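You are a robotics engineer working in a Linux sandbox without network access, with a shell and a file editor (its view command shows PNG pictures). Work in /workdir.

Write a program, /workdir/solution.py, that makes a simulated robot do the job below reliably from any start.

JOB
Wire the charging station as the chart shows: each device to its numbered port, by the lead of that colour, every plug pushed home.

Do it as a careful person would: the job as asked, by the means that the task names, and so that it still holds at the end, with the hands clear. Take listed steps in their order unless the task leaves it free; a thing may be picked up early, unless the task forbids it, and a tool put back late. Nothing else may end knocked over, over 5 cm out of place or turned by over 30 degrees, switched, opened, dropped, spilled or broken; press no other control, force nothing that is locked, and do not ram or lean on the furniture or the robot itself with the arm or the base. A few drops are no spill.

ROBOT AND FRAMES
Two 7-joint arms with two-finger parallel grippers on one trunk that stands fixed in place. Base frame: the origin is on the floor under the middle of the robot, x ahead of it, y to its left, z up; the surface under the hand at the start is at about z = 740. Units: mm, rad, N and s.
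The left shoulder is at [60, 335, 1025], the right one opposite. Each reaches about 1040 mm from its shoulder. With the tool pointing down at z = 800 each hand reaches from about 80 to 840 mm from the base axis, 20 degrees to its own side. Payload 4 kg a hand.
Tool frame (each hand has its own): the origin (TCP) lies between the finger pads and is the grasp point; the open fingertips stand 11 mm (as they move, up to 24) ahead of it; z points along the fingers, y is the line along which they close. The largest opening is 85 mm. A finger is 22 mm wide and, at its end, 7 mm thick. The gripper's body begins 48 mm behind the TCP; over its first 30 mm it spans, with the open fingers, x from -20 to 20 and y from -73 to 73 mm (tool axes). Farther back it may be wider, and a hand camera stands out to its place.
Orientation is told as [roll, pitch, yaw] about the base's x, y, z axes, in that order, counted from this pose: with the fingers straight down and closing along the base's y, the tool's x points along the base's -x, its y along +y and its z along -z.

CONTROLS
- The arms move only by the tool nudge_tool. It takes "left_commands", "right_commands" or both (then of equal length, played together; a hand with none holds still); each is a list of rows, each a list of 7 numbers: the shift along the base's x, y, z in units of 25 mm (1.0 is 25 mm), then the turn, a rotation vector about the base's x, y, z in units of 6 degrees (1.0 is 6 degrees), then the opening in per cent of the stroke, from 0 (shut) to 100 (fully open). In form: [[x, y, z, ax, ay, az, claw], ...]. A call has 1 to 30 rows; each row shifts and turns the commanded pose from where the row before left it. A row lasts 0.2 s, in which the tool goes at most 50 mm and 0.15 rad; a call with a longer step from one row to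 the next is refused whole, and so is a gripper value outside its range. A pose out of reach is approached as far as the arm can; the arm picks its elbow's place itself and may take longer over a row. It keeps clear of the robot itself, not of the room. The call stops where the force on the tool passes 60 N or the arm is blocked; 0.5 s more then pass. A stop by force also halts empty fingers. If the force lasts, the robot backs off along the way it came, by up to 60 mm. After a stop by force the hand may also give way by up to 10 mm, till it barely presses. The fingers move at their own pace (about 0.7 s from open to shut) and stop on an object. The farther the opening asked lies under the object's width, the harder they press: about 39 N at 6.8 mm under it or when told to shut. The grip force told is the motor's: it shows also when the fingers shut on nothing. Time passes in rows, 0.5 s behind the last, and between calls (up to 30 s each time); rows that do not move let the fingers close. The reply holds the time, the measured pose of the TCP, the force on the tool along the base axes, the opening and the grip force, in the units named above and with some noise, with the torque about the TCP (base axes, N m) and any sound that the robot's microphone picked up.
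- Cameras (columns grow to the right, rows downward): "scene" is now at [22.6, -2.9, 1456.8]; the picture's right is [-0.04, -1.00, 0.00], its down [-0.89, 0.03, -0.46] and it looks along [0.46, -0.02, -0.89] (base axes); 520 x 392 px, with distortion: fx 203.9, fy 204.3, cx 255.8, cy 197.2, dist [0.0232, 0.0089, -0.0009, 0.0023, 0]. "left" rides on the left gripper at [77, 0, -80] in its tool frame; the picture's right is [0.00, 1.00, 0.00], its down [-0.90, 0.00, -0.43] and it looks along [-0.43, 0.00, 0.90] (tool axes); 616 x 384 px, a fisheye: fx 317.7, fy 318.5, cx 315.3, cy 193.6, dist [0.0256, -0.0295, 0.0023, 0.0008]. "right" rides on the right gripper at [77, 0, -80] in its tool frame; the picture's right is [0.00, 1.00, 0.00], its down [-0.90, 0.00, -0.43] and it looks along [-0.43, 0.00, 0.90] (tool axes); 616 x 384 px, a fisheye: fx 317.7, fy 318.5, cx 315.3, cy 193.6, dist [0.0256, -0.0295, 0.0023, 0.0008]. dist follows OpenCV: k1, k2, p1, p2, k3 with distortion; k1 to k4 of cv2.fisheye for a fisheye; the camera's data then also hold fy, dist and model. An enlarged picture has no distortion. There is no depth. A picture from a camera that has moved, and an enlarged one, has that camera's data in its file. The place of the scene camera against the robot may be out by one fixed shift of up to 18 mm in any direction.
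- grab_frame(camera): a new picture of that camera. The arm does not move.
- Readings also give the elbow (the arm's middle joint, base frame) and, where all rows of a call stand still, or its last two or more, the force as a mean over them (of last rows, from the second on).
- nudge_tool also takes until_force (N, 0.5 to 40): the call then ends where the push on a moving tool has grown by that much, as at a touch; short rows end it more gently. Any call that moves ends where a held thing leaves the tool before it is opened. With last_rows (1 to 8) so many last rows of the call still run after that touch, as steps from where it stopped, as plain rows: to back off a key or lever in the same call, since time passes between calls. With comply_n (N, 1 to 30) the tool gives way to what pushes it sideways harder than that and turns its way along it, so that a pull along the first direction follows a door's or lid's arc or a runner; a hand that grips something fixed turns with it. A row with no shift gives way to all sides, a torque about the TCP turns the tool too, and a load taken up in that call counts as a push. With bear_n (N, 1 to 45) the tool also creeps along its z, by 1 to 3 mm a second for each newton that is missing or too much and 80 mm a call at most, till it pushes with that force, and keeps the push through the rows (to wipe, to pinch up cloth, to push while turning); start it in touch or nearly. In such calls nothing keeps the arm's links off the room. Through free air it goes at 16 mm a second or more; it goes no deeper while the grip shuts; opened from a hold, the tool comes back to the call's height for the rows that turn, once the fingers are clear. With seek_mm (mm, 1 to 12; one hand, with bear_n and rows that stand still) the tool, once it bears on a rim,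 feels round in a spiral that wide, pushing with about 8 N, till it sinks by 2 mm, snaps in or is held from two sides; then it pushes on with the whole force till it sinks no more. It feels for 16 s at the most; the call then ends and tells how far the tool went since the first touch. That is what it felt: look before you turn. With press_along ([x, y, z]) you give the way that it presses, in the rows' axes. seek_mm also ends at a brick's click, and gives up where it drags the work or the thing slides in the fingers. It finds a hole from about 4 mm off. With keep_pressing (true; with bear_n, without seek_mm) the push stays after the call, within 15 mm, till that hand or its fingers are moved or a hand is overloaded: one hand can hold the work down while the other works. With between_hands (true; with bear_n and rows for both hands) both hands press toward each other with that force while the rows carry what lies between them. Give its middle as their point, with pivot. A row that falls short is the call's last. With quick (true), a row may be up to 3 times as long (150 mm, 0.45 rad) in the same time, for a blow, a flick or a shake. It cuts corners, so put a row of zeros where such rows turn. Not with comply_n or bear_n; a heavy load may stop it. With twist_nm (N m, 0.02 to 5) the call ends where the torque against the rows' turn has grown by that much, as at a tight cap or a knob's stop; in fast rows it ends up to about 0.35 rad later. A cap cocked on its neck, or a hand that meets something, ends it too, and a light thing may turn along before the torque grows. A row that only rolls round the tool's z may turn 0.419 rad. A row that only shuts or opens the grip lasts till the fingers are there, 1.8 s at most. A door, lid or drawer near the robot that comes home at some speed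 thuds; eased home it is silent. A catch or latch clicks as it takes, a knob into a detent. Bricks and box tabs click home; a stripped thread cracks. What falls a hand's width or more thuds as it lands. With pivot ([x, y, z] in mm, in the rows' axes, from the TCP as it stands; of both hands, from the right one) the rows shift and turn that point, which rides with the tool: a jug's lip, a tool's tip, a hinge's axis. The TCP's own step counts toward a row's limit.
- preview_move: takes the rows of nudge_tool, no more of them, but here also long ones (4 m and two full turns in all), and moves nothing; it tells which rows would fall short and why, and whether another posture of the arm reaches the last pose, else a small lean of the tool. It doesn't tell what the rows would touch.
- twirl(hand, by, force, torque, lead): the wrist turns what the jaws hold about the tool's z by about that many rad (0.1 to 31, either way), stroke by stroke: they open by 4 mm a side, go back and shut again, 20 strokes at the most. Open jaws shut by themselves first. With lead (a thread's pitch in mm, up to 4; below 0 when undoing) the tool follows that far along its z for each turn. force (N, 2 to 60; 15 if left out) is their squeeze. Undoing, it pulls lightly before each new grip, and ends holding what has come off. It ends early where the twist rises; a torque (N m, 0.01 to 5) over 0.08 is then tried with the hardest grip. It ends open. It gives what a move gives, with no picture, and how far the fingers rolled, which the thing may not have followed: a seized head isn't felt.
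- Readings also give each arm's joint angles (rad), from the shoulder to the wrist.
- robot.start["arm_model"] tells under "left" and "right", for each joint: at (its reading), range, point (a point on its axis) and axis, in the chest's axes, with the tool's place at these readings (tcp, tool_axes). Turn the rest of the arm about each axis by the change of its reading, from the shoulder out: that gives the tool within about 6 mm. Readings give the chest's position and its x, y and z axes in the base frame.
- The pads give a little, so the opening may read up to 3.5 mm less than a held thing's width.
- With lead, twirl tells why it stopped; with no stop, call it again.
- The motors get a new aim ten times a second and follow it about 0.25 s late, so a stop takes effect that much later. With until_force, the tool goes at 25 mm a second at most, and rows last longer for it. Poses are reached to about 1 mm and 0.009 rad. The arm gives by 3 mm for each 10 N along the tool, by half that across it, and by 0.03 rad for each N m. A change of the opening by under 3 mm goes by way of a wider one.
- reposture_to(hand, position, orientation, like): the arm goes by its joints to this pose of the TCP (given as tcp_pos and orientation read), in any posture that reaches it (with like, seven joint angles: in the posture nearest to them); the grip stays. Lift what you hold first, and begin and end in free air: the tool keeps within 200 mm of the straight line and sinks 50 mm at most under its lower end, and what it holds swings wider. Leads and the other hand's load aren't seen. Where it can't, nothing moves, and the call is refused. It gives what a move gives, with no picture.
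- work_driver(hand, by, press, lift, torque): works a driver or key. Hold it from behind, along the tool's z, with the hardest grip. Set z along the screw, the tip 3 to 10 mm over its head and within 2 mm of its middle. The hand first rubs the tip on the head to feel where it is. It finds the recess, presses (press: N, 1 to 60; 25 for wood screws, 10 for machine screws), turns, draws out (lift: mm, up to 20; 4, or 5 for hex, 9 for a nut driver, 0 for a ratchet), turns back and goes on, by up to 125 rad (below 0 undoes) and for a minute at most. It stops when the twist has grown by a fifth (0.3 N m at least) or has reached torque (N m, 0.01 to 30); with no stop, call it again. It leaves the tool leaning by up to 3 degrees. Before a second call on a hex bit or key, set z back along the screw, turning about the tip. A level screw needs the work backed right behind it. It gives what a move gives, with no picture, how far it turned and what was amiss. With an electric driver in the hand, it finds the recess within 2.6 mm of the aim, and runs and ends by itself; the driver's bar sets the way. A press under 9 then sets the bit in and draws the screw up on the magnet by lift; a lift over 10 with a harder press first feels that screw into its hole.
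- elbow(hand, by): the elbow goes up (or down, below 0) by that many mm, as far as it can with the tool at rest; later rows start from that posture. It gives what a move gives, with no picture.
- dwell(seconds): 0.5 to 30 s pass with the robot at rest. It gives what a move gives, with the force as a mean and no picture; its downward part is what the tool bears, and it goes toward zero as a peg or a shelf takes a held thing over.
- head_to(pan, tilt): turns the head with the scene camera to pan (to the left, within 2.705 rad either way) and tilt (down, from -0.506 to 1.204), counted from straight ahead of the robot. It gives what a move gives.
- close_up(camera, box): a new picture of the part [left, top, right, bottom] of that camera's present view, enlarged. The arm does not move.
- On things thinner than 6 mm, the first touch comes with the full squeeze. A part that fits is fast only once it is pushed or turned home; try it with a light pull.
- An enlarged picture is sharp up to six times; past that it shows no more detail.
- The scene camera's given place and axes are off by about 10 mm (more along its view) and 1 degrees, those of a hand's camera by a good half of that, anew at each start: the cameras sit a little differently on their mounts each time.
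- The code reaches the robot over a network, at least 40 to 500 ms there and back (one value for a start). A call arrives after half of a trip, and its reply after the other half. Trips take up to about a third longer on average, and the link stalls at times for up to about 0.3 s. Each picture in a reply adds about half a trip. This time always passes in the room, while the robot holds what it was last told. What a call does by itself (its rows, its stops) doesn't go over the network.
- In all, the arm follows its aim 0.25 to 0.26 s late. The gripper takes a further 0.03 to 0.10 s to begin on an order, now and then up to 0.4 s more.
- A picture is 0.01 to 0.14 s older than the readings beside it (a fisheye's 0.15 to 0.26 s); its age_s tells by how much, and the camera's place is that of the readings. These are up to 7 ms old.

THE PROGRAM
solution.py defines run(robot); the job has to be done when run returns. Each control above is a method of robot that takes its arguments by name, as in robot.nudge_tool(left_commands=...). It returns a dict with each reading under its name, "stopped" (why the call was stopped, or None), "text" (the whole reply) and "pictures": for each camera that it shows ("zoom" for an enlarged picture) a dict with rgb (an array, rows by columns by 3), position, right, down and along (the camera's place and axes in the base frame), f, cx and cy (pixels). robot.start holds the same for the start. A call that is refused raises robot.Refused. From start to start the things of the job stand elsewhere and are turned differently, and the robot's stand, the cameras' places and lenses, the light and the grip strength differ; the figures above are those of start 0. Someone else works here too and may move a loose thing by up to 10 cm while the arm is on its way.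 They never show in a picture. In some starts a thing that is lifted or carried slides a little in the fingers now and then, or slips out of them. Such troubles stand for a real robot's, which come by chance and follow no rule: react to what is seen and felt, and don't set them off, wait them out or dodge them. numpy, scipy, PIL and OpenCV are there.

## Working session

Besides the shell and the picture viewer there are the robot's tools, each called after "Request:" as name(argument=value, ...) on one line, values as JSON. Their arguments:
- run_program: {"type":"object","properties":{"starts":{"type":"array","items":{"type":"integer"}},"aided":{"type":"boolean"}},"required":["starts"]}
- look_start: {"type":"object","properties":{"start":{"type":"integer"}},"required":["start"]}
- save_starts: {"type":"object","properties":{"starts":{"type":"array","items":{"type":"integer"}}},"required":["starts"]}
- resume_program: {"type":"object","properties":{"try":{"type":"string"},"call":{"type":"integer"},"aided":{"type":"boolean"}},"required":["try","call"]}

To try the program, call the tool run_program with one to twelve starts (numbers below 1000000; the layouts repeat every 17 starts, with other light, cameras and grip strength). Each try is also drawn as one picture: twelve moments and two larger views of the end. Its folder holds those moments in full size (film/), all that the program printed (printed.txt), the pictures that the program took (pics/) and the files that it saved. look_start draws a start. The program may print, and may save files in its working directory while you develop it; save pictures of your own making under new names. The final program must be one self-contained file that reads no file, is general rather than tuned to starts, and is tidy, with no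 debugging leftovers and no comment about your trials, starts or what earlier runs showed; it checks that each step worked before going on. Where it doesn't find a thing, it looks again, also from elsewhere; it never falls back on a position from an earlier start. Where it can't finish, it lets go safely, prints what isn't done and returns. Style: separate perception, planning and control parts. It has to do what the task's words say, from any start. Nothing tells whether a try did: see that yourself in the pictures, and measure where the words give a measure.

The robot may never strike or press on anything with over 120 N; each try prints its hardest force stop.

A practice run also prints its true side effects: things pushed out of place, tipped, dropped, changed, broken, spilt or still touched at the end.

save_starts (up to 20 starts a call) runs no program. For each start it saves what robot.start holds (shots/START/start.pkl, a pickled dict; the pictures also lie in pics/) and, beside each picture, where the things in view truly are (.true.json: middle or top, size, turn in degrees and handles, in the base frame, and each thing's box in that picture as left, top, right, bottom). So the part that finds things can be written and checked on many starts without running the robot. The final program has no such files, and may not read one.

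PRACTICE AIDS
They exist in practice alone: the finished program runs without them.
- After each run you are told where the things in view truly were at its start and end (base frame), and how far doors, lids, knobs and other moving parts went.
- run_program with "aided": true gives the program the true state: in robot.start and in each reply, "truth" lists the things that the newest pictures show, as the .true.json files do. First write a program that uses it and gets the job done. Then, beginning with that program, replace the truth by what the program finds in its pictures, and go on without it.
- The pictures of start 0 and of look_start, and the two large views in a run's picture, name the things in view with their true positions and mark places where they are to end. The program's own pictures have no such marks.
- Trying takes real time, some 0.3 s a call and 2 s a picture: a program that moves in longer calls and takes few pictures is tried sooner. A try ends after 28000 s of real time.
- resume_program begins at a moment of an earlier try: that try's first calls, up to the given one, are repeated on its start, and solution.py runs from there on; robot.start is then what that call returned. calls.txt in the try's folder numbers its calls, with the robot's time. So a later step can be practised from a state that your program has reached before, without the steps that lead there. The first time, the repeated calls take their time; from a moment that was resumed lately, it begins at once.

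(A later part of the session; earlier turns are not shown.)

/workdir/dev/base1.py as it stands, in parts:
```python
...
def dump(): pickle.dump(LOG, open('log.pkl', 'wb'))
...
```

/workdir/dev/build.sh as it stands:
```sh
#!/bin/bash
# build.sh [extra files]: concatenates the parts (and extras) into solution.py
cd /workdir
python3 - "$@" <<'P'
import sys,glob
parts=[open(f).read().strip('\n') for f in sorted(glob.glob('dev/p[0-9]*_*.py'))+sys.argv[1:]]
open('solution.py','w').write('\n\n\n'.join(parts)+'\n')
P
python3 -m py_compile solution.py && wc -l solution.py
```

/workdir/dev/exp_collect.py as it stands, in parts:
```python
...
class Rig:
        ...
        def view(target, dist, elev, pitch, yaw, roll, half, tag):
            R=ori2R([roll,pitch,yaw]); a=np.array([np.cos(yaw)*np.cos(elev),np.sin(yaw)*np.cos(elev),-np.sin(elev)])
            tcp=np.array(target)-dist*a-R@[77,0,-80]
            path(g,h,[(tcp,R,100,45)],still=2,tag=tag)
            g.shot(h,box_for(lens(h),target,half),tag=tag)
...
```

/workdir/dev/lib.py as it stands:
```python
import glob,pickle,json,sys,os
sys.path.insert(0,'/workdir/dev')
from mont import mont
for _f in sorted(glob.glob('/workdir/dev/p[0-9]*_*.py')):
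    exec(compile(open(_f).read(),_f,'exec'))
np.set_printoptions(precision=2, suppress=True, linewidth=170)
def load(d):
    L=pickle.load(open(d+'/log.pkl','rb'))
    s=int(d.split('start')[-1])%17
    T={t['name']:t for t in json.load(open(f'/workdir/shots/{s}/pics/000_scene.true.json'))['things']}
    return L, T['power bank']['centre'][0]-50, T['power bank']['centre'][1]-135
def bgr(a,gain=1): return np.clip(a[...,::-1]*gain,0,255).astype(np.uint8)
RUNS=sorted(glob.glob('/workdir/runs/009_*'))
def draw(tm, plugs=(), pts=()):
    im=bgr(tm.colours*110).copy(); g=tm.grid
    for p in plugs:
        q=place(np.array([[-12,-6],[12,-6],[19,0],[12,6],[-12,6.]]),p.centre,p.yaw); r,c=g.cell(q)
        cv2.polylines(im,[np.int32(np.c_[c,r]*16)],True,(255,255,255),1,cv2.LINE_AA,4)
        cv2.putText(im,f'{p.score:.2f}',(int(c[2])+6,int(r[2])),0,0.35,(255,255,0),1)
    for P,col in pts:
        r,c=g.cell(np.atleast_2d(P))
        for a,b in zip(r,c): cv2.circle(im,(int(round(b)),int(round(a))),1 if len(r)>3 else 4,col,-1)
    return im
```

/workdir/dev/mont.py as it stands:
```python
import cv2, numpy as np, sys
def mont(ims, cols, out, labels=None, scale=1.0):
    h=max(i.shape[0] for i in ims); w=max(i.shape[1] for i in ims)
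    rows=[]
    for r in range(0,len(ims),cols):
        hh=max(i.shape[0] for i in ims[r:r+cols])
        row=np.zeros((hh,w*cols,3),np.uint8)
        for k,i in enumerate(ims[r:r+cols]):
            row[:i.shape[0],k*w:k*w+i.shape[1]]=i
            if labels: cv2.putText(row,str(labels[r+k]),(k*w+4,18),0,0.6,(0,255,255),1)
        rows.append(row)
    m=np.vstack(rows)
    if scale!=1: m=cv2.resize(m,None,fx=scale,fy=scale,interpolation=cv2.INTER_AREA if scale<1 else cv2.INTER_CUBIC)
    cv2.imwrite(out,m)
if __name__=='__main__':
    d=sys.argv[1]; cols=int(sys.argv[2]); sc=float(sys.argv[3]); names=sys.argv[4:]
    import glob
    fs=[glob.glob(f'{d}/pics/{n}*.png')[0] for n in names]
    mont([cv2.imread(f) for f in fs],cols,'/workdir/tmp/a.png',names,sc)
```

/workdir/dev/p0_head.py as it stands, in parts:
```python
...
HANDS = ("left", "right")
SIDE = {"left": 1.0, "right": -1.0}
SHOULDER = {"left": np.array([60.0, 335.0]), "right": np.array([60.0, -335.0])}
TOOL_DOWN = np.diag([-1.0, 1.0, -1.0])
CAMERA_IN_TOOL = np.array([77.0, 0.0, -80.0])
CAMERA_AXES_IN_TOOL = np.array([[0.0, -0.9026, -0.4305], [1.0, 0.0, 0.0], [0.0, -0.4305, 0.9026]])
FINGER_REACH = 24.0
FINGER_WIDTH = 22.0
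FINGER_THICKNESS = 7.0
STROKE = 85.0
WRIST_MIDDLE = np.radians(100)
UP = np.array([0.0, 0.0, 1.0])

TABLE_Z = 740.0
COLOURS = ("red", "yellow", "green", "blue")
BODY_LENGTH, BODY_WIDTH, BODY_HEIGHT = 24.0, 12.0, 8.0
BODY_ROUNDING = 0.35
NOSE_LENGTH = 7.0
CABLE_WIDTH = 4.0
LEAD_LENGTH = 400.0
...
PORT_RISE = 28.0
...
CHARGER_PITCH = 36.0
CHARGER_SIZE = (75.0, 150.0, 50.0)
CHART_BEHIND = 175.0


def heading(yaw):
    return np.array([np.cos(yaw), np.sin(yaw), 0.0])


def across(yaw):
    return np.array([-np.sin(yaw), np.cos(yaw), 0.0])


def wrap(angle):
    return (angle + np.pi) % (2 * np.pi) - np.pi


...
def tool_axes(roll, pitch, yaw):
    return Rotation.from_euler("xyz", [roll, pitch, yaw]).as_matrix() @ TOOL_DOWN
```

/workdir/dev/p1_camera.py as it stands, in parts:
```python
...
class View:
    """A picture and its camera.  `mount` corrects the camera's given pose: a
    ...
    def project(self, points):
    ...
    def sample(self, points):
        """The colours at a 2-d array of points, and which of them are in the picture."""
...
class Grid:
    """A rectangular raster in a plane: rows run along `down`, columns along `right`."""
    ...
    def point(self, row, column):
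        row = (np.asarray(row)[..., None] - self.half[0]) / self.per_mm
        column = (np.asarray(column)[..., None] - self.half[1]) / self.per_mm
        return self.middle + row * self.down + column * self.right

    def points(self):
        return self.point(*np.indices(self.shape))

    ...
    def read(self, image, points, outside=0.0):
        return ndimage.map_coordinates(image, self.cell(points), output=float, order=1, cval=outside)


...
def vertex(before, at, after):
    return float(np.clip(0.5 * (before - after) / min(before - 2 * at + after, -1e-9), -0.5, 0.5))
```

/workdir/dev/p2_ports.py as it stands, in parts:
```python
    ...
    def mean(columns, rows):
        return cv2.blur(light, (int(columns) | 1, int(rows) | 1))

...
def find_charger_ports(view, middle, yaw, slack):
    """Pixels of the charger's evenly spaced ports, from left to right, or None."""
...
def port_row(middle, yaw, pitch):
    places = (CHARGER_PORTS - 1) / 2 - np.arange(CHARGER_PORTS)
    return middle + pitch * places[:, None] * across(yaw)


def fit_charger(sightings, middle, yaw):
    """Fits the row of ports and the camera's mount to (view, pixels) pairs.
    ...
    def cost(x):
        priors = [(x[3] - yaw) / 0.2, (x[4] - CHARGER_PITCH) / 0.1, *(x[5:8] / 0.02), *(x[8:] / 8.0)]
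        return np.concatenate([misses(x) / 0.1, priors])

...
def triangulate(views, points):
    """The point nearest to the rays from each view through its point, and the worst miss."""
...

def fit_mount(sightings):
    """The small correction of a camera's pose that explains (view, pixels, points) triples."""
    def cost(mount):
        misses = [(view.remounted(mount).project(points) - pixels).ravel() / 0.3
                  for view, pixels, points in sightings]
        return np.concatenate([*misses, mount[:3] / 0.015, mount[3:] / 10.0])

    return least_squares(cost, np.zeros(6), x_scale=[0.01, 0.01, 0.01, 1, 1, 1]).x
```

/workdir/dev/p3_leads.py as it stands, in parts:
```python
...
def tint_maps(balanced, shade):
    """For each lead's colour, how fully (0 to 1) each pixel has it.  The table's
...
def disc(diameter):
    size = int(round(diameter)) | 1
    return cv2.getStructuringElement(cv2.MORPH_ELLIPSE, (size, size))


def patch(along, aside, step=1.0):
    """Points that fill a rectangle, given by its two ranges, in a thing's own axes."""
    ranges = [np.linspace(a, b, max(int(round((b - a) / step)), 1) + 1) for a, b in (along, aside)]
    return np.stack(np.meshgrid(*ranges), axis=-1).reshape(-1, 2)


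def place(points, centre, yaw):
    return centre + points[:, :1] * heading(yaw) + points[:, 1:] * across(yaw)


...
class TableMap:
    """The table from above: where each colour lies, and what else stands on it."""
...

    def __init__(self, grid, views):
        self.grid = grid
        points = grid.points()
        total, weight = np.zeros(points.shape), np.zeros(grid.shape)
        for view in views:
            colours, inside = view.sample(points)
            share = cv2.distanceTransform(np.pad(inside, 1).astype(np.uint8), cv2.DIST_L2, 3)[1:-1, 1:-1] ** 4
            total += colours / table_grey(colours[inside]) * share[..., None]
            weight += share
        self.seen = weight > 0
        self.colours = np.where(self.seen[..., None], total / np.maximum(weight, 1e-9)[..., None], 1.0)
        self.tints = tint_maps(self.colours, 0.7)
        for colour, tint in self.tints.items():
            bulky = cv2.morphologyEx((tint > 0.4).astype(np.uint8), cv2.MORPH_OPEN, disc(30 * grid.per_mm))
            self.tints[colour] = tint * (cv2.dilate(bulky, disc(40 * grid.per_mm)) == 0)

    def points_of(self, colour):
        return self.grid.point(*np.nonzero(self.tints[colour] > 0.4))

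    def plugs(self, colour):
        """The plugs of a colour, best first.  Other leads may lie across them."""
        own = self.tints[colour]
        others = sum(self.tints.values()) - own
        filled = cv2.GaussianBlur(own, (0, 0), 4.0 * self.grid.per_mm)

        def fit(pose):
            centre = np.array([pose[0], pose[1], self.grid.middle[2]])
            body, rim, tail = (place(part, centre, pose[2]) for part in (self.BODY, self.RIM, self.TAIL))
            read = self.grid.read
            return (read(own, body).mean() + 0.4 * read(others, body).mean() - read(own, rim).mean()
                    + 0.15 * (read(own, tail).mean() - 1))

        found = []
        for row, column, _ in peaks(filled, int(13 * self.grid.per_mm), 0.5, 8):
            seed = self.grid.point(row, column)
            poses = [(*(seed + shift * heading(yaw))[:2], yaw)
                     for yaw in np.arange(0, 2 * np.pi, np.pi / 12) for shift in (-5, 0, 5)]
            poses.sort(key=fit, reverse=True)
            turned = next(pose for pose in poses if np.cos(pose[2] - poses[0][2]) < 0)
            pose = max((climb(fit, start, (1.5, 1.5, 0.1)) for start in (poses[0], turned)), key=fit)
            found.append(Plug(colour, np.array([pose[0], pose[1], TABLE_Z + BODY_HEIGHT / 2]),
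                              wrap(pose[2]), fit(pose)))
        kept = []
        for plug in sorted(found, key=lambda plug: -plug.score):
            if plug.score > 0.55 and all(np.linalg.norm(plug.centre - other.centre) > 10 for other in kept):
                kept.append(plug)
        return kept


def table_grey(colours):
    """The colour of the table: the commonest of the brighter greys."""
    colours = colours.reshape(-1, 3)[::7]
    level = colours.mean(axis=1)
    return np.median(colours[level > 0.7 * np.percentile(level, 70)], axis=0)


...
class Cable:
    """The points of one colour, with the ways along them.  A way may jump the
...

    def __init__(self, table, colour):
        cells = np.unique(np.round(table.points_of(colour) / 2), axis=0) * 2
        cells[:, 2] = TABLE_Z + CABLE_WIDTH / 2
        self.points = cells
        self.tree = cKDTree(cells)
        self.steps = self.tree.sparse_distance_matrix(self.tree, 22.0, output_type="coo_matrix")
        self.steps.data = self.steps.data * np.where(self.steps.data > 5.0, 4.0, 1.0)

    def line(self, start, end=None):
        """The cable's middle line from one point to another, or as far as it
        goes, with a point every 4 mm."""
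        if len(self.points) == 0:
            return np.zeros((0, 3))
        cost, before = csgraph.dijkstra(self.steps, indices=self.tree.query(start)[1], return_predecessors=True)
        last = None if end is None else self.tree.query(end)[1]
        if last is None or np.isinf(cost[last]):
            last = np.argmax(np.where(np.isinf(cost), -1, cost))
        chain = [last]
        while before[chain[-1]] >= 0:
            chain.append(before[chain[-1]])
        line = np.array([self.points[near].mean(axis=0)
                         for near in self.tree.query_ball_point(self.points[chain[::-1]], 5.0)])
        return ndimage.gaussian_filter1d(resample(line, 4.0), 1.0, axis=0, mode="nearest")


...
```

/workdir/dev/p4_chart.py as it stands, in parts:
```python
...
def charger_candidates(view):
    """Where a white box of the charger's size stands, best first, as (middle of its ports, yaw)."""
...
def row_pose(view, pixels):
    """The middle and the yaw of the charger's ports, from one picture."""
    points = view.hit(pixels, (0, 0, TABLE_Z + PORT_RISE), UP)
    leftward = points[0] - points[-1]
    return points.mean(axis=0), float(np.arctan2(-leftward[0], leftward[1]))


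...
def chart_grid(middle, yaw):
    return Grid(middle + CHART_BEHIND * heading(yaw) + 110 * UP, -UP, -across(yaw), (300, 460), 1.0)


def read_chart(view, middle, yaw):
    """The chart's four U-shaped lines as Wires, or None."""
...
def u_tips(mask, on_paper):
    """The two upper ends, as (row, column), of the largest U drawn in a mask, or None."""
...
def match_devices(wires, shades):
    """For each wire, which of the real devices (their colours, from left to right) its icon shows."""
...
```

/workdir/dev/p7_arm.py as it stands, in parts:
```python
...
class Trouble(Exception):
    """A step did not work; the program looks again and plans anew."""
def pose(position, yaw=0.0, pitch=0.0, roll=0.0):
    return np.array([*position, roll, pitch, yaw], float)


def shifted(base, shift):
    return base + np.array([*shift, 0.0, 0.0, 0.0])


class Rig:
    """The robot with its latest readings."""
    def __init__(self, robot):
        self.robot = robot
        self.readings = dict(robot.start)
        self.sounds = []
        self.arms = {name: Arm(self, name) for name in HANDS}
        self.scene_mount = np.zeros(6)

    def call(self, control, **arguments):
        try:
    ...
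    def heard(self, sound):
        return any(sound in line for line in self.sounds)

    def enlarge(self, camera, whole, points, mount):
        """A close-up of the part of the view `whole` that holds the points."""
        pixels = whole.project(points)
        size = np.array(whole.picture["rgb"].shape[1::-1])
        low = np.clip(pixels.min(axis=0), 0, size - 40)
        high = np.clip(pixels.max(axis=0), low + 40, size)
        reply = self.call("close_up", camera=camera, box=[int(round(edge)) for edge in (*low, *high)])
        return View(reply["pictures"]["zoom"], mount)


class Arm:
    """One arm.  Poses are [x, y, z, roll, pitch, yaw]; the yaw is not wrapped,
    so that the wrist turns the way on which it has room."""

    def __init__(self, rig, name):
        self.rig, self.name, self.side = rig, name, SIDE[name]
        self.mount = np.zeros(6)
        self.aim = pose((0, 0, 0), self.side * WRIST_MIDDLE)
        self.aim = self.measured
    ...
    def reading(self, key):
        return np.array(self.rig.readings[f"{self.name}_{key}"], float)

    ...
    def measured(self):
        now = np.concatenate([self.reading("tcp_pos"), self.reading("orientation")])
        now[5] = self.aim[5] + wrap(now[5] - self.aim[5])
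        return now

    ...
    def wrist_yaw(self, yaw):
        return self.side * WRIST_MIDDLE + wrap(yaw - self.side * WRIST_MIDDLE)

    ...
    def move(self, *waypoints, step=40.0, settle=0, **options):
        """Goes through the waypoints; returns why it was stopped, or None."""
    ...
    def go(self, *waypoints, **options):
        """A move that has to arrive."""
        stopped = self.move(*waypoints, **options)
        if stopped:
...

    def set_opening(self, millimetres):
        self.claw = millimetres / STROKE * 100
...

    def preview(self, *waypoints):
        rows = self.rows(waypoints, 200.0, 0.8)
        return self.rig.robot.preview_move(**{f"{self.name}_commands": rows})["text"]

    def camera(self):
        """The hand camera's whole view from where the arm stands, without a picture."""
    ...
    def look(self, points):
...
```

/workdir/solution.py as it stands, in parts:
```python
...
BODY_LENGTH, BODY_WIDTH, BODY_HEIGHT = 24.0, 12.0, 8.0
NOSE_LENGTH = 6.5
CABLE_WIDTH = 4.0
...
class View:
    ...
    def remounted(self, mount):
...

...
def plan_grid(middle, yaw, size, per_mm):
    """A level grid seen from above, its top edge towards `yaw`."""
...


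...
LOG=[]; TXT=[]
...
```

```bash
cd /workdir && cat > dev/p5_held.py <<'E'

# ----------------------------------------------------------------------------
# Perception: the plug between the fingers
# ----------------------------------------------------------------------------

@dataclass
class Hold:
    """How a plug sits in the hand: its middle ahead of, left of and below the TCP, and its nose-down pitch."""
    ahead: float
    left: float
    below: float
    pitch: float


def hand_axes(hand):
    """Ahead, left and up for a hand at this pose, as columns."""
    return Rotation.from_euler("xyz", hand[3:]).as_matrix()


def edge(profile, near, reach, sign):
    """Where a profile rises (sign 1) or falls (-1) most steeply within reach of an index."""
    slope = sign * ndimage.gaussian_filter1d(profile, 1.5, order=1)
    first = max(int(near - reach), 1)
    best = first + int(np.argmax(slope[first:min(int(near + reach), len(slope) - 2) + 1]))
    return best + vertex(*slope[best - 1:best + 2])


def measure_hold(view, hand, colour, below, grey):
    """The held plug's pose from its front, rear and side edges, or None if it is not there."""
    ahead, left, up = hand_axes(hand).T
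    grid = Grid(hand[:3] - (below - BODY_HEIGHT / 2) * up, ahead, left, (60, 24), 8.0)
    tint = tint_maps(view.sample(grid.points())[0] / grey, 0.12)[colour]
    mm = grid.per_mm
    body = cv2.blur(tint, (int(10 * mm) | 1, int(27 * mm) | 1), borderType=cv2.BORDER_CONSTANT)
    if body.max() < 0.5:
        return None
    row, column = ndimage.center_of_mass(body > 0.95 * body.max())
    sideways = tint[max(int(row - 5 * mm), 0):int(row + 9 * mm)].mean(axis=0)
    column = np.mean([edge(sideways, column - sign * BODY_WIDTH / 2 * mm, 2.5 * mm, sign) for sign in (1, -1)])
    offset = np.abs(np.arange(tint.shape[1]) - column) / mm
    front = edge(tint[:, offset < 3.0].mean(axis=1), row + 15 * mm, 9 * mm, -1)
    rear = edge(tint[:, (offset > 3.2) & (offset < 4.6)].mean(axis=1), row - 15 * mm, 9 * mm, 1)
    seen = view.project(grid.point(np.array([front, rear]), np.array([column, column])))[:, 1]
    aside = float((grid.point(row, column) - hand[:3]) @ left)
    corner = np.array([BODY_LENGTH, BODY_HEIGHT]) / 2 - BODY_ROUNDING

    def misses(x):
        diagonal = Rotation.from_rotvec(x[1] * left).apply(corner[0] * ahead + corner[1] * up)
        middle = hand[:3] + x[0] * ahead + aside * left - below * up
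        return view.project(np.array([middle + diagonal, middle - diagonal]))[:, 1] - seen

    forward, pitch = least_squares(misses, [0.0, 0.0], x_scale=[1.0, 0.05]).x
    return Hold(float(forward), aside, below, float(pitch))
E
sed -i 's/^NOSE_LENGTH = 6.5/BODY_ROUNDING = 0.35\nNOSE_LENGTH = 7.0/' dev/p0_head.py
cat > dev/t_held.py <<'E'
exec(open('/workdir/dev/lib.py').read())
M=pickle.load(open('tmp/mounts.pkl','rb'))
A=[]
for d in RUNS:
    L,xf,y0=load(d)
    for h in HANDS:
        if (d,h) not in M: continue
        out=[]
        for e in L:
            if e['tag'].startswith('held') and e['cam']==h:
                tcp,R,c,yaw,tilt=e['grip']; rd=e['read']; hand=np.r_[rd[h+'_tcp_pos'],rd[h+'_orientation']]
                loc=(c-tcp)@(R@TOOL_DOWN); tp=-Rotation.from_matrix(R@TOOL_DOWN).as_euler('xyz')[1]
                v=View(e['pic'],M[d,h][0]); grey=table_grey([x for x in L if x['tag'].startswith('nadir') and x['cam']==h][0]['pic']['rgb'])
                H=measure_hold(v,hand,e['tag'].split()[1],-loc[2],grey)
                if H is None: out.append('None'); continue
                out.append(f"{H.ahead-loc[0]:5.1f} {H.left:5.2f} {H.pitch:5.2f}/{tp:5.2f}"); A.append(H.pitch-tp)
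        print(d[-7:],h[0],M[d,h][1]-[xf,y0,768],' | '.join(out))
print(np.median(A),np.std(A))
E
python3 dev/t_held.py
```

```text
start11 l [-0.88 -0.09 -0.37]   0.3 -0.84  0.06/-0.00 |   0.5 -0.89 -0.06/-0.14 |  -0.3 -0.19  0.10/ 0.00 |   0.6 -0.16  0.08/-0.00
start11 r [ 0.3  -0.42  0.86]   2.3 -1.57  0.09/-0.00 |   4.5 -1.78  0.19/ 0.11 |   1.7 -1.72  0.08/-0.01 |   1.7 -1.72  0.05/-0.05
start14 r [0.49 0.38 0.33]   0.8  0.78  0.07/ 0.00 |   1.0  0.71  0.18/ 0.12
start16 l [-0.93  0.6   0.2 ]  -0.2  1.18  0.07/-0.00 |  -0.2  0.75  0.13/ 0.07 |  -0.2  1.14  0.08/-0.00 |  -0.9  0.92  0.25/ 0.19
start16 r [-0.41 -1.59 -0.18]   0.1 -1.39  0.08/-0.00 |   1.2 -1.26  0.03/-0.05 |  -0.2 -1.27  0.08/-0.00 |  -0.7 -1.47  0.10/ 0.02
_start2 l [-0.35  1.63 -0.11]  -0.3  2.13  0.05/-0.00 |  -0.4  1.94  0.12/ 0.07 |   0.6  1.74  0.07/ 0.00 |  -0.4  1.71 -0.04/-0.13
_start2 r [-0.61  0.13 -0.36]  -0.0  0.24  0.09/-0.00 |  -0.6 -0.05  0.03/-0.08 |  -0.6 -0.13  0.08/-0.00 |   0.3 -0.41  0.11/ 0.03
start22 l [0.6  0.23 1.59]   2.9  0.50  0.02/-0.00 |   0.8  0.51  0.18/ 0.12 |   6.5 -0.27  0.06/-0.00 |   5.0 -0.67  0.24/ 0.17
start22 r [-0.62  0.56 -0.32]  -0.3  1.41  0.09/-0.00 |  -1.0  1.75  0.10/ 0.02 |  -1.2  1.92  0.08/-0.00 |  -0.9  0.78  0.07/-0.00
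_start3 l [-0.19  1.15 -0.73]   0.8  0.31  0.07/-0.00 |  -0.6  1.15  0.01/-0.09 |  -2.0  0.28  0.12/-0.00 |  -0.3  0.15  0.23/ 0.15
_start3 r [-0.95 -0.03  0.54]   0.5 -0.27  0.03/-0.06 |   1.0 -0.14 -0.05/-0.13 |   0.8 -0.37  0.03/-0.06 |   3.2 -0.24 -0.06/-0.14
_start4 l [-1.18  0.89  0.6 ]  -0.0  1.41  0.09/ 0.00 |   0.4  1.33  0.26/ 0.19 |   0.5  0.74  0.11/-0.01 |   0.1  0.90  0.05/-0.08
_start4 r [-0.7  -0.87 -0.7 ]  -0.4 -0.53  0.08/-0.00 |   1.2 -0.19  0.17/ 0.10 |  -0.4 -0.73  0.08/ 0.00 |  -2.0 -0.13  0.08/-0.01
_start6 l [-1.42 -0.64  0.63]   0.0 -1.23  0.07/-0.00 |   0.2 -1.23 -0.07/-0.16 |  -0.8 -1.35  0.08/-0.00 |   1.0 -1.13  0.25/ 0.18
_start6 r [0.49 0.45 2.47]   4.0  0.08  0.06/ 0.00 |   3.4  0.59  0.18/ 0.11 |   3.4  0.28  0.07/-0.00 |   2.5 -0.08  0.12/ 0.07
0.08150774929313087 0.018133921435256266
```

```bash
cd /workdir && sed -i 's/^BODY_ROUNDING = 0.35/BODY_ROUNDING = 0.65/' dev/p0_head.py && python3 dev/t_held.py | tail -1 && python3 - <<'E'
exec(open('/workdir/dev/lib.py').read())
SM=pickle.load(open('tmp/smounts.pkl','rb')); ims=[]
for d in ('/workdir/runs/009_start6','/workdir/runs/009_start14'):
    L,xf,y0=load(d); mid=np.array([xf,y0,768.])
    v=View(L[2]['pic'],SM[d]); colours,inside=v.sample(chart_grid(mid,0).points()); ims.append(bgr(colours))
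    level = colours.mean(axis=-1) * inside
    b = colours / np.median(colours[level > np.percentile(level, 70)], axis=0)
    T=tint_maps(b,0.3); im=np.zeros(b.shape)
    for c,k in zip(COLOURS,((255,0,0),(255,255,0),(0,255,0),(0,0,255))):
        im[T[c]>0.45]=k; print(c,u_tips((T[c]>0.45)&inside,ndimage.maximum_filter(b.min(axis=-1), 13) > 0.7))
    ims.append(bgr(im))
mont(ims,2,'tmp/a.png')
E
```

```text
-0.004962053648748546 0.024220467970936434
red [(103, 183), (108, 320)]
yellow [(110, 369), (113, 420)]
green None
blue [(105, 246), (107, 297)]
red [(119, 241), (123, 101)]
yellow [(116, 340), (117, 290)]
green [(114, 404), (118, 266)]
blue [(120, 217), (121, 166)]
```

View /workdir/tmp/a.png

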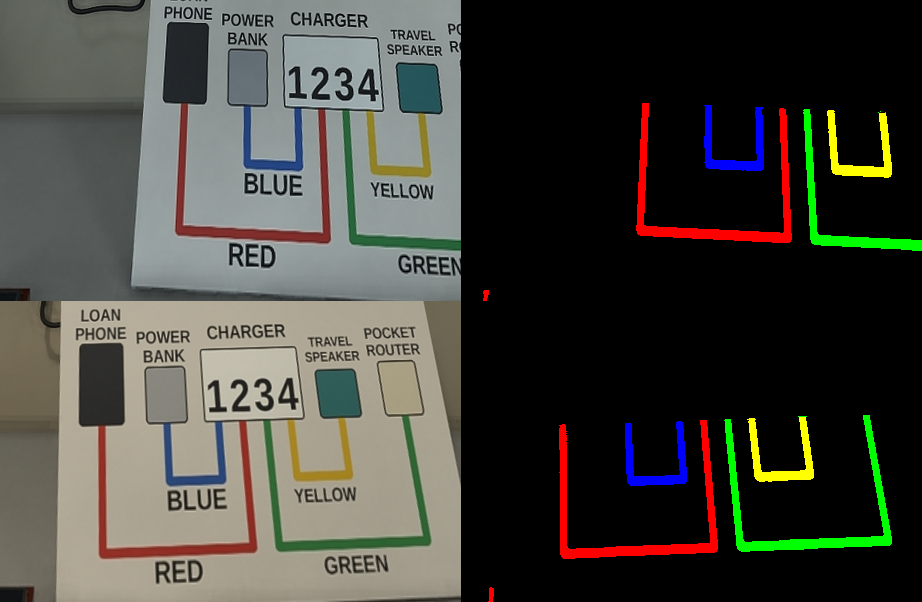

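```bash
cd /workdir && sed -i 's/(300, 460), 1.0)/(340, 760), 1.0)/; s/np.percentile(level, 70)\], axis=0)$/np.percentile(level, 85)], axis=0)/' dev/p4_chart.py && grep -n percentile dev/p4_chart.py dev/p3_leads.py && cat > dev/x_reach.py <<'E'
np.set_printoptions(precision=2, suppress=True, linewidth=160)
def run(robot):
    rig=Rig(robot); TXT=[]
    a=rig.arms['left']
    for P,like in ((pose((320,540,990),0.6),[-1.9,0.65,-1.7,1.85,0.65,1.4,2.7]),(pose((450,500,1020),0.3),[-1.3,0.7,-1.5,1.6,0.7,1.5,2.4])):
        r=rig.call('reposture_to',hand='left',position=P[:3].tolist(),orientation=P[3:].tolist(),like=like); a.aim=a.measured
        TXT.append(f"{r['time_s']} {r['stopped']} {a.measured} {a.reading('joint angles')} {a.reading('elbow')}")
        for x in (300,450,600):
            row=[]
            for y in (-250,-100,50,200,350):
                s=''
                for yaw in (-1.6,-1.1,-0.7,0,1.5,3,4.2):
                    t=a.preview(pose((x,y,860),yaw),pose((x,y,764),yaw))
                    s+='#' if 'every row' in t else (t.split('joint ')[1][0] if 'joint ' in t else '?')
                row.append(s)
            TXT.append(f'{x} '+' '.join(row))
        for k in range(2):
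            a.move(pose((480,50,860),-0.5)); TXT.append(f"work {a.reading('joint angles')} {a.reading('elbow')}")
            a.move(P); TXT.append(f"back {a.reading('joint angles')}")
    print('\n'.join(TXT))
E
dev/build.sh dev/x_reach.py
```

```text
dev/p4_chart.py:56:    balanced = colours / np.median(colours[level > np.percentile(level, 85)], axis=0)
dev/p3_leads.py:112:    return np.median(colours[level > 0.7 * np.percentile(level, 70)], axis=0)
737 solution.py
```

Request:
run_program(starts=[14], aided=true)

```text
start 14: the program ran to its end; ended at 112 s after 220 calls; force stops 0; side effects: none; picture: runs/012_start14/film.png
truly, at the start (base frame, mm): red lead middle [413.0, -76.0, 742.0]; red plug middle [514.0, -11.0, 744.0], turned -71.0 degrees; red plug middle [532.0, -64.0, 744.0], turned -71.0 degrees; blue lead middle [438.0, -239.0, 743.0]; blue plug middle [553.0, -273.0, 744.0], turned -119.0 degrees; blue plug middle [525.0, -322.0, 744.0], turned -119.0 degrees; yellow lead middle [380.0, 77.0, 742.0]; yellow plug middle [500.0, 83.0, 744.0], turned -101.0 degrees; yellow plug middle [489.0, 28.0, 744.0], turned -101.0 degrees; green lead middle [414.0, -260.0, 744.0]; green plug middle [503.0, -179.0, 745.0], turned -62.0 degrees; green plug middle [528.0, -228.0, 745.0], turned -60.0 degrees; pocket router middle [639.0, -345.0, 768.0], turned -90.0 degrees; travel speaker middle [633.0, -245.0, 775.0], turned -90.0 degrees; power bank middle [640.0, 25.0, 768.0], turned -90.0 degrees; scrap tray middle [385.0, -580.0, 755.0], turned -90.0 degrees
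truly, at the end (base frame, mm): red lead middle [413.0, -76.0, 742.0]; red plug middle [514.0, -11.0, 744.0], turned -71.0 degrees; red plug middle [532.0, -64.0, 744.0], turned -71.0 degrees; blue lead middle [438.0, -239.0, 743.0]; blue plug middle [553.0, -273.0, 744.0], turned -119.0 degrees; blue plug middle [525.0, -322.0, 744.0], turned -119.0 degrees; yellow lead middle [380.0, 77.0, 742.0]; yellow plug middle [500.0, 83.0, 744.0], turned -101.0 degrees; yellow plug middle [489.0, 28.0, 744.0], turned -101.0 degrees; green lead middle [414.0, -260.0, 744.0]; green plug middle [503.0, -179.0, 745.0], turned -62.0 degrees; green plug middle [528.0, -228.0, 745.0], turned -60.0 degrees; wide rocker middle [432.0, 482.0, 744.0], turned -94.0 degrees; wide rocker middle [432.0, 418.0, 744.0], turned -93.0 degrees; switch module middle [346.0, 504.0, 752.0], turned -86.0 degrees; switch module middle [346.0, 451.0, 752.0], turned -93.0 degrees
6.9 None [320.3 539.8 990.3   0.    0.    0.6] [-1.71  0.6  -1.58  1.89  0.62  1.32  2.5 ] [  16.   558.7 1375.1]
300 ####### ####### ####### ####### #######
450 7###### 7###### ####### 6###### 6######
600 7744444 77##### 77##### 67##### 66#####
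work [ 0.01  0.97 -1.13  1.53  0.91  1.24  2.35] [ 402.   334.4 1269.1]
back [-1.72  0.6  -1.58  1.88  0.62  1.32  2.5 ]
work [ 0.01  0.97 -1.13  1.54  0.91  1.23  2.35] [ 401.4  336.7 1270.2]
back [-1.72  0.6  -1.58  1.89  0.63  1.31  2.5 ]
60.0 None [ 450.   500.2 1020.    -0.     0.     0.3] [-1.2   0.78 -1.53  1.55  0.78  1.56  2.52] [ 160.5  609.6 1327.9]
300 ####### ####### ####### ####### #######
450 7###### 7###### ####### 6###### 6######
600 7744444 67##### 67##### 67##### 66#####
work [-0.03  1.04 -1.26  1.55  1.02  1.32  2.27] [ 418.9  350.4 1244. ]
back [-1.2   0.77 -1.52  1.55  0.78  1.55  2.52]
work [-0.02  1.04 -1.26  1.55  1.02  1.32  2.28] [ 422.   348.4 1241. ]
back [-1.21  0.77 -1.53  1.55  0.78  1.56  2.52]
```

```bash
cd /workdir && cat > dev/p60_survey.py <<'E'

# ----------------------------------------------------------------------------
# Perception: the state of the whole job
# ----------------------------------------------------------------------------

@dataclass(eq=False)
class Port:
    """A port, the colour that belongs in it, and its place from the middle of the charger's ports."""
    name: str
    colour: str
    offset: np.ndarray
    occupied: bool = False
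    home: bool = False


@dataclass
class Station:
    """The row of ports.  Each hand has its own estimate of the middle, which suits its camera."""
    middles: dict
    yaw: float
    ports: list

    @property
    def middle(self):
        return np.mean(list(self.middles.values()), axis=0)

    def point(self, port, hand=None):
        return self.middles.get(hand, self.middle) + port.offset

    def local(self, points):
        """Points as (depth behind the ports' faces, distance to the left)."""
        return (np.asarray(points) - self.middle) @ np.column_stack([heading(self.yaw), across(self.yaw)])

    def on_table(self, points):
        return place(np.atleast_2d(points), np.append(self.middle[:2], TABLE_Z + BODY_HEIGHT / 2), self.yaw)

    def plug_space(self, port, length):
        """Points on a plug that sits in the port, and on its cable."""
        return place(patch((-length, 0), (-BODY_WIDTH / 2, BODY_WIDTH / 2), 3.0), self.point(port), self.yaw)


@dataclass(eq=False)
class End:
    """A loose end of a lead: its plug, if that shows, and the cable's line from there on."""
    colour: str
    plug: Plug
    line: np.ndarray

    @property
    def point(self):
        return self.plug.centre if self.plug else self.line[0]


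class Survey:
    """What the scene camera shows: the occupied ports, the loose ends and all that is in the way."""

    def __init__(self, station, views):
        self.station = station
        near, far = WORK_DEPTH
        middle = station.on_table(((near + far) / 2, 0.0))[0] + 2 * UP
        self.table = TableMap(plan_grid(middle, station.yaw, (far - near, 2 * WORK_HALF_WIDTH), 1.0), views)
        for port in station.ports:
            port.occupied = shows_plug(views, station, port)
            port.home = port.home and port.occupied
        self.lead_points = {colour: self.table.points_of(colour) for colour in COLOURS}
        self.ends = {colour: self.loose_ends(colour) for colour in COLOURS}
        self.clutter = self.table.clutter()
        self.fixtures = np.vstack([station.on_table(patch((-6, 0), (-STATION_HALF_WIDTH, STATION_HALF_WIDTH), 3.0)),
                                   *(station.plug_space(port, 55) for port in station.ports if port.occupied)])

    def ports(self, colour, occupied=None):
        return [port for port in self.station.ports if port.colour == colour and occupied in (None, port.occupied)]

    def loose_ends(self, colour):
        filled = [self.station.point(port) - 25 * heading(self.station.yaw) for port in self.ports(colour, True)]
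        if len(filled) == 2 or len(self.lead_points[colour]) < 100:
            return []
        cable = Cable(self.lead_points[colour])
        plugs = self.table.plugs(colour)[:2 - len(filled)]
        known = [plug.tail for plug in plugs] + filled
        line = cable.line(*(known or [cable.line(cable.points[len(cable.points) // 2])[-1]]))
        if filled and not plugs:
            return [End(colour, None, line[::-1])]
        plugs += [None, None]
        return [End(colour, plugs[0], line), End(colour, plugs[1], line[::-1])][:2 - len(filled)]


def shows_plug(views, station, port):
    """Whether a plug of the port's colour sits in it."""
    body = place(patch((-22, -8), (-3.5, 3.5)), station.point(port) + 2 * UP, station.yaw)[None]
    shares = [0.0]
    for view in views:
        colours, inside = view.sample(body)
        if inside.all():
            shares.append((tint_maps(colours / table_grey(view.rgb), 0.7)[port.colour] > 0.62).mean())
    return max(shares) > 0.6
E
cat > dev/p65_plan.py <<'E'

# ----------------------------------------------------------------------------
# Planning
# ----------------------------------------------------------------------------

GRIP_BEHIND = 3.5
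BODY_OPENINGS = (24.0, 18.0)
CABLE_OPENING = 14.0
LEASH = 320.0
LOOP_MARGIN = 27.0


@dataclass
class Grip:
    """Where the fingers take a lead.  `yaw` points to the plug's tip; the plug's middle is `reach` away."""
    end: End
    point: np.ndarray
    yaw: float
    opening: float
    reach: float

    @property
    def on_body(self):
        return self.reach <= GRIP_BEHIND


@dataclass
class Move:
    """Takes a lead by a grip to a port, or else to one of some spots, each (the plug's middle, its yaw)."""
    grip: Grip
    port: Port = None
    spots: list = field(default_factory=list)
    for_lead: str = None


def in_frame(points, centre, yaw):
    return (points - centre) @ np.column_stack([heading(yaw), across(yaw)])


def fingers_fit(point, yaw, opening, held_width, own, others):
    """Whether the fingers can come down and close there on nothing but the thing between them."""
    def hit(points, inner):
        along, aside = np.abs(in_frame(points, point, yaw)).T
        return np.sum((along < FINGER_WIDTH / 2 + 1.5) & (aside >= inner)
                      & (aside < opening / 2 + FINGER_THICKNESS + 1.5))

    return hit(own, held_width / 2 + 2.5) + hit(others, 0.0) < 3


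def knuckles_clear(station, point, yaw):
    """Whether the wider parts of the hand keep off the devices."""
    return station.local(place(patch((-16, 16), (-45, 45), 100), point, yaw))[:, 0].max() < -4


def body_grip(station, end, own, others):
    point = end.plug.centre - GRIP_BEHIND * heading(end.plug.yaw)
    for opening in BODY_OPENINGS:
        if fingers_fit(point, end.plug.yaw, opening, BODY_WIDTH, own, others) \
                and knuckles_clear(station, point, end.plug.yaw):
            return Grip(end, point, end.plug.yaw, opening, GRIP_BEHIND)
    return None


def cable_grips(station, end, own, others):
    """Clear places to pinch the cable, from the plug on, some way apart."""
    index = 5 if end.plug else 9
    while index < min(len(end.line) - 3, 65):
        forward = end.line[index - 2] - end.line[index + 2]
        point, yaw = end.line[index], np.arctan2(forward[1], forward[0])
        if fingers_fit(point, yaw, CABLE_OPENING + 4, CABLE_WIDTH + 3, own, others) \
                and knuckles_clear(station, point, yaw) and station.local(point)[0] > SPOT_DEPTH[0] - 50:
            yield Grip(end, point, yaw, CABLE_OPENING, 4.0 * index + (BODY_LENGTH / 2 + 3 if end.plug else 0))
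            index += 6
        index += 1


def loop_outline(station, ports):
    """How a lead will lie between its two ports, in the station's own axes."""
    first, last = (station.local(station.point(port))[1] for port in ports)
    t = np.linspace(0, 1, 40)[:, None]
    for bulge in np.arange(50.0, LEAD_LENGTH, 5.0):
        corners = np.array([[0, first], [-bulge, first], [-bulge, last], [0, last]]) - [BODY_LENGTH, 0]
        curve = sum(weight * (1 - t) ** (3 - k) * t ** k * corners[k] for k, weight in enumerate((1, 3, 3, 1)))
        if np.linalg.norm(np.diff(curve, axis=0), axis=1).sum() >= LEAD_LENGTH:
            break
    return np.vstack([[0, first], curve, [0, last]]).astype(np.float32)


def outside(outline, points):
    """How far points lie outside an outline; below zero inside it."""
    return np.array([-cv2.pointPolygonTest(outline, (float(u), float(v)), True) for u, v in np.atleast_2d(points)])


class Planner:
    """Proposes moves, best first.  Before a lead is wired, loose plugs are taken
    from where its loop will lie; a plug that cannot be gripped is drawn clear by its cable."""

    def __init__(self, station):
        self.station = station
        self.loops = {colour: loop_outline(station, [port for port in station.ports if port.colour == colour])
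                      for colour in COLOURS}
        self.clearings = dict.fromkeys(COLOURS, 0)
        self.setbacks = []
        self.survey = None

    def note(self, move, worked):
        if move.for_lead:
            self.clearings[move.for_lead] += 1
        if not worked:
            self.setbacks.append(move.grip)

    def failures(self, grip):
        return sum(other.end.colour == grip.end.colour and np.linalg.norm(other.point - grip.point) < 10
                   for other in self.setbacks)

    def moves(self, survey):
        self.survey = survey
        for colour in sorted((colour for colour in COLOURS if survey.ends[colour]), key=self.effort):
            yield from self.clearing_moves(colour)
            yield from self.wiring_moves(colour)
            yield from self.freeing_moves(colour)

    def effort(self, colour):
        ends, ports = self.survey.ends[colour], self.survey.ports(colour, False)
        now = sorted(self.station.local(end.point)[1] for end in ends)
        wanted = sorted(self.station.local(self.station.point(port))[1] for port in ports)
        buried = sum(self.plug_grip(end) is None for end in ends)
        setbacks = sum(grip.end.colour == colour for grip in self.setbacks)
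        return (len(self.in_the_way(colour)) + np.abs(np.subtract(now, wanted)).mean() / 140 + 0.8 * buried
                + 2 * max(setbacks - 3, 0) - 10 * (len(ends) == 1))

    def in_the_way(self, colour):
        return [end for other in COLOURS if other != colour for end in self.survey.ends[other]
                if outside(self.loops[colour], self.station.local(end.point))[0] < LOOP_MARGIN]

    def surroundings(self, colour):
        points = self.survey.lead_points
        return points[colour], np.vstack([self.survey.fixtures, *(points[c] for c in COLOURS if c != colour)])

    def plug_grip(self, end):
        grip = end.plug and body_grip(self.station, end, *self.surroundings(end.colour))
        return grip if grip and self.failures(grip) < 2 else None

    def grips(self, end):
        own, others = self.surroundings(end.colour)
        pinches = cable_grips(self.station, end, own, np.vstack([others, self.survey.clutter]))
        usable = [self.plug_grip(end), *(grip for grip in pinches if not self.failures(grip))]
        return [grip for grip in usable if grip][:3]

    def clearing_moves(self, colour):
        if self.clearings[colour] >= 5:
            return []
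        moves = [Move(grip, spots=self.free_spots(end, end.point, colour), for_lead=colour)
                 for end in self.in_the_way(colour) for grip in self.grips(end)]
        return sorted((move for move in moves if move.spots),
                      key=lambda move: 5 * move.grip.reach + np.linalg.norm(move.spots[0][0] - move.grip.point))

    def wiring_moves(self, colour):
        ends, ports = self.survey.ends[colour], self.survey.ports(colour, False)

        def cost(move):
            mates = [end for end in ends if end is not move.grip.end]
            if not mates:
                return 0.0
            here, mate = move.grip.point, mates[0].point
            port, other = (self.station.point(p) for p in sorted(ports, key=lambda p: p is not move.port))
            crossed = (here - mate) @ across(self.station.yaw) * ((port - other) @ across(self.station.yaw)) < 0
            return (np.linalg.norm(port - here) + 3 * max(np.linalg.norm(port - mate) - LEASH + 60, 0)
                    + 100 * crossed + 150 * self.failures(move.grip))

        grips = [grip for grip in map(self.plug_grip, ends) if grip]
        return sorted((Move(grip, port) for grip in grips for port in ports), key=cost)

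    def freeing_moves(self, colour):
        """Moves that lay a plug where it is easy to take, nearer to its port."""
        ports = [self.station.point(port) for port in self.survey.ports(colour, False)]
        for end in self.survey.ends[colour]:
            port = min(ports, key=lambda point: np.linalg.norm(point - end.point))
            for grip in self.grips(end):
                wanted = port if grip.on_body else 0.7 * end.point + 0.3 * port
                yield Move(grip, spots=self.free_spots(end, wanted - 90 * heading(self.station.yaw)))

    def free_spots(self, end, wanted, making_way_for=None):
        """Clear spots for an end's plug as (middle, yaw), those near `wanted` first."""
        survey, station = self.survey, self.station
        local = patch(SPOT_DEPTH, (-WORK_HALF_WIDTH + 40, WORK_HALF_WIDTH - 40), 8.0)
        spots = station.on_table(local)
        loose = [other for ends in survey.ends.values() for other in ends if other is not end]
        mates = [other.point for other in loose if other.colour == end.colour]
        anchor = (mates + [station.point(port) for port in survey.ports(end.colour, True)])[0]
        things = np.vstack([self.surroundings(end.colour)[1], survey.clutter, end.line[len(end.line) * 3 // 5:], anchor])
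        room = cKDTree(things[:, :2]).query(spots[:, :2])[0]
        stretch = np.linalg.norm(spots - anchor, axis=1)
        cost = np.linalg.norm((spots - wanted)[:, :2], axis=1) + 5 * np.maximum(38 - room, 0)
        cost += 3 * np.maximum(stretch - LEASH + 80, 0)
        usable = (room > 25) & ((stretch < LEASH) | bool(mates)) & (np.linalg.norm(spots - end.point, axis=1) > 20)
        if making_way_for:
            usable &= outside(self.loops[making_way_for], local) > LOOP_MARGIN + 14
        for colour in COLOURS:
            if colour != end.colour and survey.ends[colour]:
                cost += 40 * (outside(self.loops[colour], local) < LOOP_MARGIN)
        bend = end.line[len(end.line) // 2]
        for other in loose:
            cost += 60 * (distance_to_segments(other.point, bend, spots) < 24)

        chosen = []
        for index in np.argsort(cost):
            if usable[index] and all(np.linalg.norm(spots[index] - spot) > 45 for spot, _ in chosen):
                away = in_frame(spots[index], bend, station.yaw)
                chosen.append((spots[index], station.yaw + np.clip(np.arctan2(away[1], max(away[0], 100)), -0.5, 0.5)))
                if len(chosen) == 6:
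                    break
        return chosen


def distance_to_segments(point, start, ends):
    ways = (ends - start)[:, :2]
    share = np.clip(ways @ (point - start)[:2] / np.maximum((ways ** 2).sum(axis=1), 1e-9), 0, 1)
    return np.linalg.norm(share[:, None] * ways - (point - start)[:2], axis=1)
E
cat > dev/p8_job.py <<'E'

# ----------------------------------------------------------------------------
# Control: finding the station
# ----------------------------------------------------------------------------

HEAD_POSES = ((0.0, 1.0), (0.25, 0.9), (-0.25, 0.9), (0.0, 1.15), (0.0, 0.75))
# Viewpoints of a left hand: distance, elevation, and the tool's yaw, pitch and roll.
CHARGER_VIEWPOINTS = ((200, 0.62, 0.0, -0.55, 0.0), (185, 0.75, -0.25, -0.35, 0.0), (185, 0.75, 0.55, -0.35, 0.0),
                      (185, 0.75, 0.0, -0.35, -0.3), (165, 0.85, 0.0, -0.05, 0.0))
DEVICE_VIEWPOINTS = ((175, 0.9, 0.0, -0.1, 0.0), (200, 0.55, 0.0, -0.6, 0.0), (190, 0.7, 0.3, -0.4, 0.0))


def face_corners(middle, yaw, width, height):
    return [middle + left * width / 2 * across(yaw) + up * height / 2 * UP for left in (-1, 1) for up in (-1, 1)]


def sight_charger(rig):
    """Finds the charger's ports with the scene camera; returns the close-up and their pixels in it."""
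    for pan, tilt in HEAD_POSES:
        rig.turn_head(pan, tilt)
        area = rig.scene_close_up(place(patch((-230, 230), (-400, 400), 500), np.array([600, 0, TABLE_Z]), 0.0))
        for middle, yaw in charger_candidates(area)[:3]:
            view = rig.scene_close_up(place(patch((-90, 90), (-150, 150), 500), middle, yaw))
            pixels = find_charger_ports(view, middle, yaw, 45)
            if pixels is not None:
                return view, pixels
    raise Trouble("the charger was not found")


def look_from(arm, target, station_yaw, viewpoint, width):
    """A close-up of the upright face round a target, or None if the arm cannot get to the viewpoint."""
    distance, elevation, yaw, pitch, roll = viewpoint
    yaw = station_yaw + arm.side * yaw
    lens = target - distance * (np.cos(elevation) * heading(yaw) - np.sin(elevation) * UP)
    goal = pose(lens - tool_axes(arm.side * roll, pitch, yaw) @ CAMERA_IN_TOOL, yaw, pitch, arm.side * roll)
    if not arm.reaches(goal) or arm.move(goal, settle=2):
        return None
    return arm.look(face_corners(target, station_yaw, width, 90))


def calibrate_hand(arm, middle, yaw):
    """Corrects the hand camera's mount from several views of the charger; returns its ports' middle and yaw."""
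    sightings = []
    for viewpoint in CHARGER_VIEWPOINTS:
        view = look_from(arm, middle, yaw, viewpoint, 190 if sightings else 230)
        pixels = view and find_charger_ports(view, middle, yaw, 22 if sightings else 45)
        if pixels is not None:
            sightings.append((view, pixels))
            middle, yaw = row_pose(view, pixels)
    if len(sightings) >= 3:
        middle, yaw, mount, miss = fit_charger(sightings, middle, yaw)
        if miss < 1.5:
            arm.mount = mount
            return middle, yaw
    raise Trouble(f"the {arm.name} hand did not get a clear sight of the charger")


def find_device_ports(arm, middle, yaw):
    """The ports on the arm's side of the charger as (offset from `middle`, the device's colour)."""
    target = middle + arm.side * (CHARGER_SIZE[1] / 2 + STATION_HALF_WIDTH) / 2 * across(yaw)
    width = STATION_HALF_WIDTH - CHARGER_SIZE[1] / 2
    groups = []
    for viewpoint in DEVICE_VIEWPOINTS:
        view = look_from(arm, target, yaw, viewpoint, width + 20)
        for point, contrast in find_slots(view, target, yaw, (22, width), 6) if view else []:
            if contrast > 0.4:
                group = next((g for g in groups if abs((g[0][1] - point) @ across(yaw)) < 5), None)
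                groups.append([(view, point)]) if group is None else group.append((view, point))
    ports = []
    for group in groups:
        if len(group) > 1:
            views, points = zip(*group)
            point, miss = triangulate(views, points)
            if miss < 1.5 and abs(point[2] - middle[2]) < 4:
                point = np.mean([view.hit(view.project(p), middle, UP) for view, p in group], axis=0)
                ports.append((point - middle, face_colour(views[-1], point, yaw)))
    return ports


def find_wires(rig, middle, yaw):
    """Reads the chart, turning the head if need be."""
    home = rig.head
    try:
        for pan, tilt in (home, *HEAD_POSES[1:]):
            rig.turn_head(pan, tilt)
            for width in (720, 520):
                view = rig.scene_close_up(face_corners(chart_grid(middle, yaw).middle, yaw, width, 300))
                wires = read_chart(view, middle, yaw)
                if wires:
                    return wires
        raise Trouble("the chart could not be read")
    finally:
        rig.turn_head(*home)


def find_station(rig):
    """Measures all ports, reads the chart and registers the scene camera against the hands."""
    view, pixels = sight_charger(rig)
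    middle, yaw = row_pose(view, pixels)
    middles, devices = {}, []
    for arm in rig.arms.values():
        arm.claw = 100.0
        middle, yaw = calibrate_hand(arm, middle, yaw)
        middles[arm.name] = middle
        devices += find_device_ports(arm, middle, yaw)
        arm.park()
    if len(devices) != len(COLOURS):
        raise Trouble(f"{len(devices)} device ports were found")
    devices.sort(key=lambda device: -device[0] @ across(yaw))
    leftward = devices[0][0] - devices[-1][0]
    station = Station(middles, float(np.arctan2(-leftward[0], leftward[1])), [])
    rig.scene_mount = fit_mount(view, pixels, port_row(station.middle, station.yaw, CHARGER_PITCH))

    wires = find_wires(rig, station.middle, station.yaw)
    numbered = port_row(np.zeros(3), station.yaw, CHARGER_PITCH)
    for wire, device in zip(wires, match_devices(wires, [shade for _, shade in devices])):
        station.ports += [Port(f"the charger's port {wire.number}", wire.colour, numbered[wire.number - 1]),
                          Port(f"device {device + 1} from the left", wire.colour, devices[device][0])]
    return station


def take_survey(rig, station):
    near, far = WORK_DEPTH
    halves = [sorted((-side * 30, side * (WORK_HALF_WIDTH + 10))) for side in SIDE.values()]
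    return Survey(station, [rig.scene_close_up(station.on_table(patch((near, far + 45), half, 900))) for half in halves])


# ----------------------------------------------------------------------------
# Control: handling the plugs
# ----------------------------------------------------------------------------

HOVER_Z = TABLE_Z + 120.0
CARRY_Z = TABLE_Z + 80.0
GRIP_Z = TABLE_Z + FINGER_REACH + 1.3
STAND_OFF = 12.0
TIP_AHEAD = BODY_LENGTH / 2 + NOSE_LENGTH
TUG = 5.0


def at_height(point, z):
    return np.array([point[0], point[1], z])


class Handler:
    """Carries out moves with one arm."""

    def __init__(self, arm, station):
        self.arm, self.rig, self.station = arm, arm.rig, station
        self.grey = np.full(3, 120.0)
        self.below = GRIP_Z - TABLE_Z - BODY_HEIGHT / 2

    # The poses of a move

    def hover_pose(self, point, yaw):
        return pose(at_height(point + 47 * heading(yaw), HOVER_Z), yaw)

    def port_pose(self, port, depth, rise=0.0):
        """The hand with a held plug's tip `depth` inside the port."""
        ahead = (depth - TIP_AHEAD - GRIP_BEHIND) * heading(self.station.yaw)
        return pose(self.station.point(port, self.arm.name) + ahead + (self.below + rise) * UP, self.station.yaw)

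    def laying_poses(self, grip, spot, turn):
        """Down on to a spot; a plug that is held by its cable is then drawn straight."""
        middle, yaw = spot
        drag = 0.0 if grip.on_body else min(grip.reach, 50.0)
        reach = min(grip.reach, self.station.local(middle)[0] - SPOT_DEPTH[0] + 40)
        end, yaw_ = middle - reach * heading(yaw), self.arm.wrist_yaw(yaw + turn)
        return [pose(at_height(end + drag * heading(yaw), CARRY_Z), yaw_),
                pose(at_height(end + 0.6 * drag * heading(yaw), GRIP_Z + 16), yaw_),
                pose(at_height(end, GRIP_Z + 8), yaw_)]

    def can_do(self, move, spot, turn):
        yaw = self.arm.wrist_yaw(move.grip.yaw + turn)
        tighter = yaw - self.arm.side * 0.1
        way = [self.hover_pose(move.grip.point, yaw), pose(at_height(move.grip.point, GRIP_Z - 5), tighter),
               pose(at_height(move.grip.point, CARRY_Z), yaw)]
        if move.port:
            return self.arm.reaches(*way, self.port_pose(move.port, -45, 30), self.port_pose(move.port, 24))
        return self.arm.reaches(*way, *self.laying_poses(move.grip, spot, turn))

    # Taking hold

    def look_down(self, point, yaw, size):
        """A fine map of the surroundings of a point, from right above it."""
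        self.arm.go(self.hover_pose(point, yaw), settle=2)
        view = self.arm.look(place(patch((-size / 2, size / 2), (-size / 2, size / 2), size), point, yaw))
        self.grey = table_grey(view.rgb)
        return TableMap(plan_grid(point, yaw, (size, size), 2.5), [view], 0.45)

    def check_grip(self, grip, turn, fixtures):
        """Looks at the lead from above and returns the grip as it has to be now."""
        colour = grip.end.colour
        level = TABLE_Z + (BODY_HEIGHT - 1 if grip.on_body else CABLE_WIDTH / 2)
        table = self.look_down(at_height(grip.point, level), self.arm.wrist_yaw(grip.yaw + turn), 100)
        own = table.points_of(colour)[::4]
        others = np.vstack([fixtures, *(table.points_of(other)[::4] for other in COLOURS if other != colour)])
        if grip.on_body:
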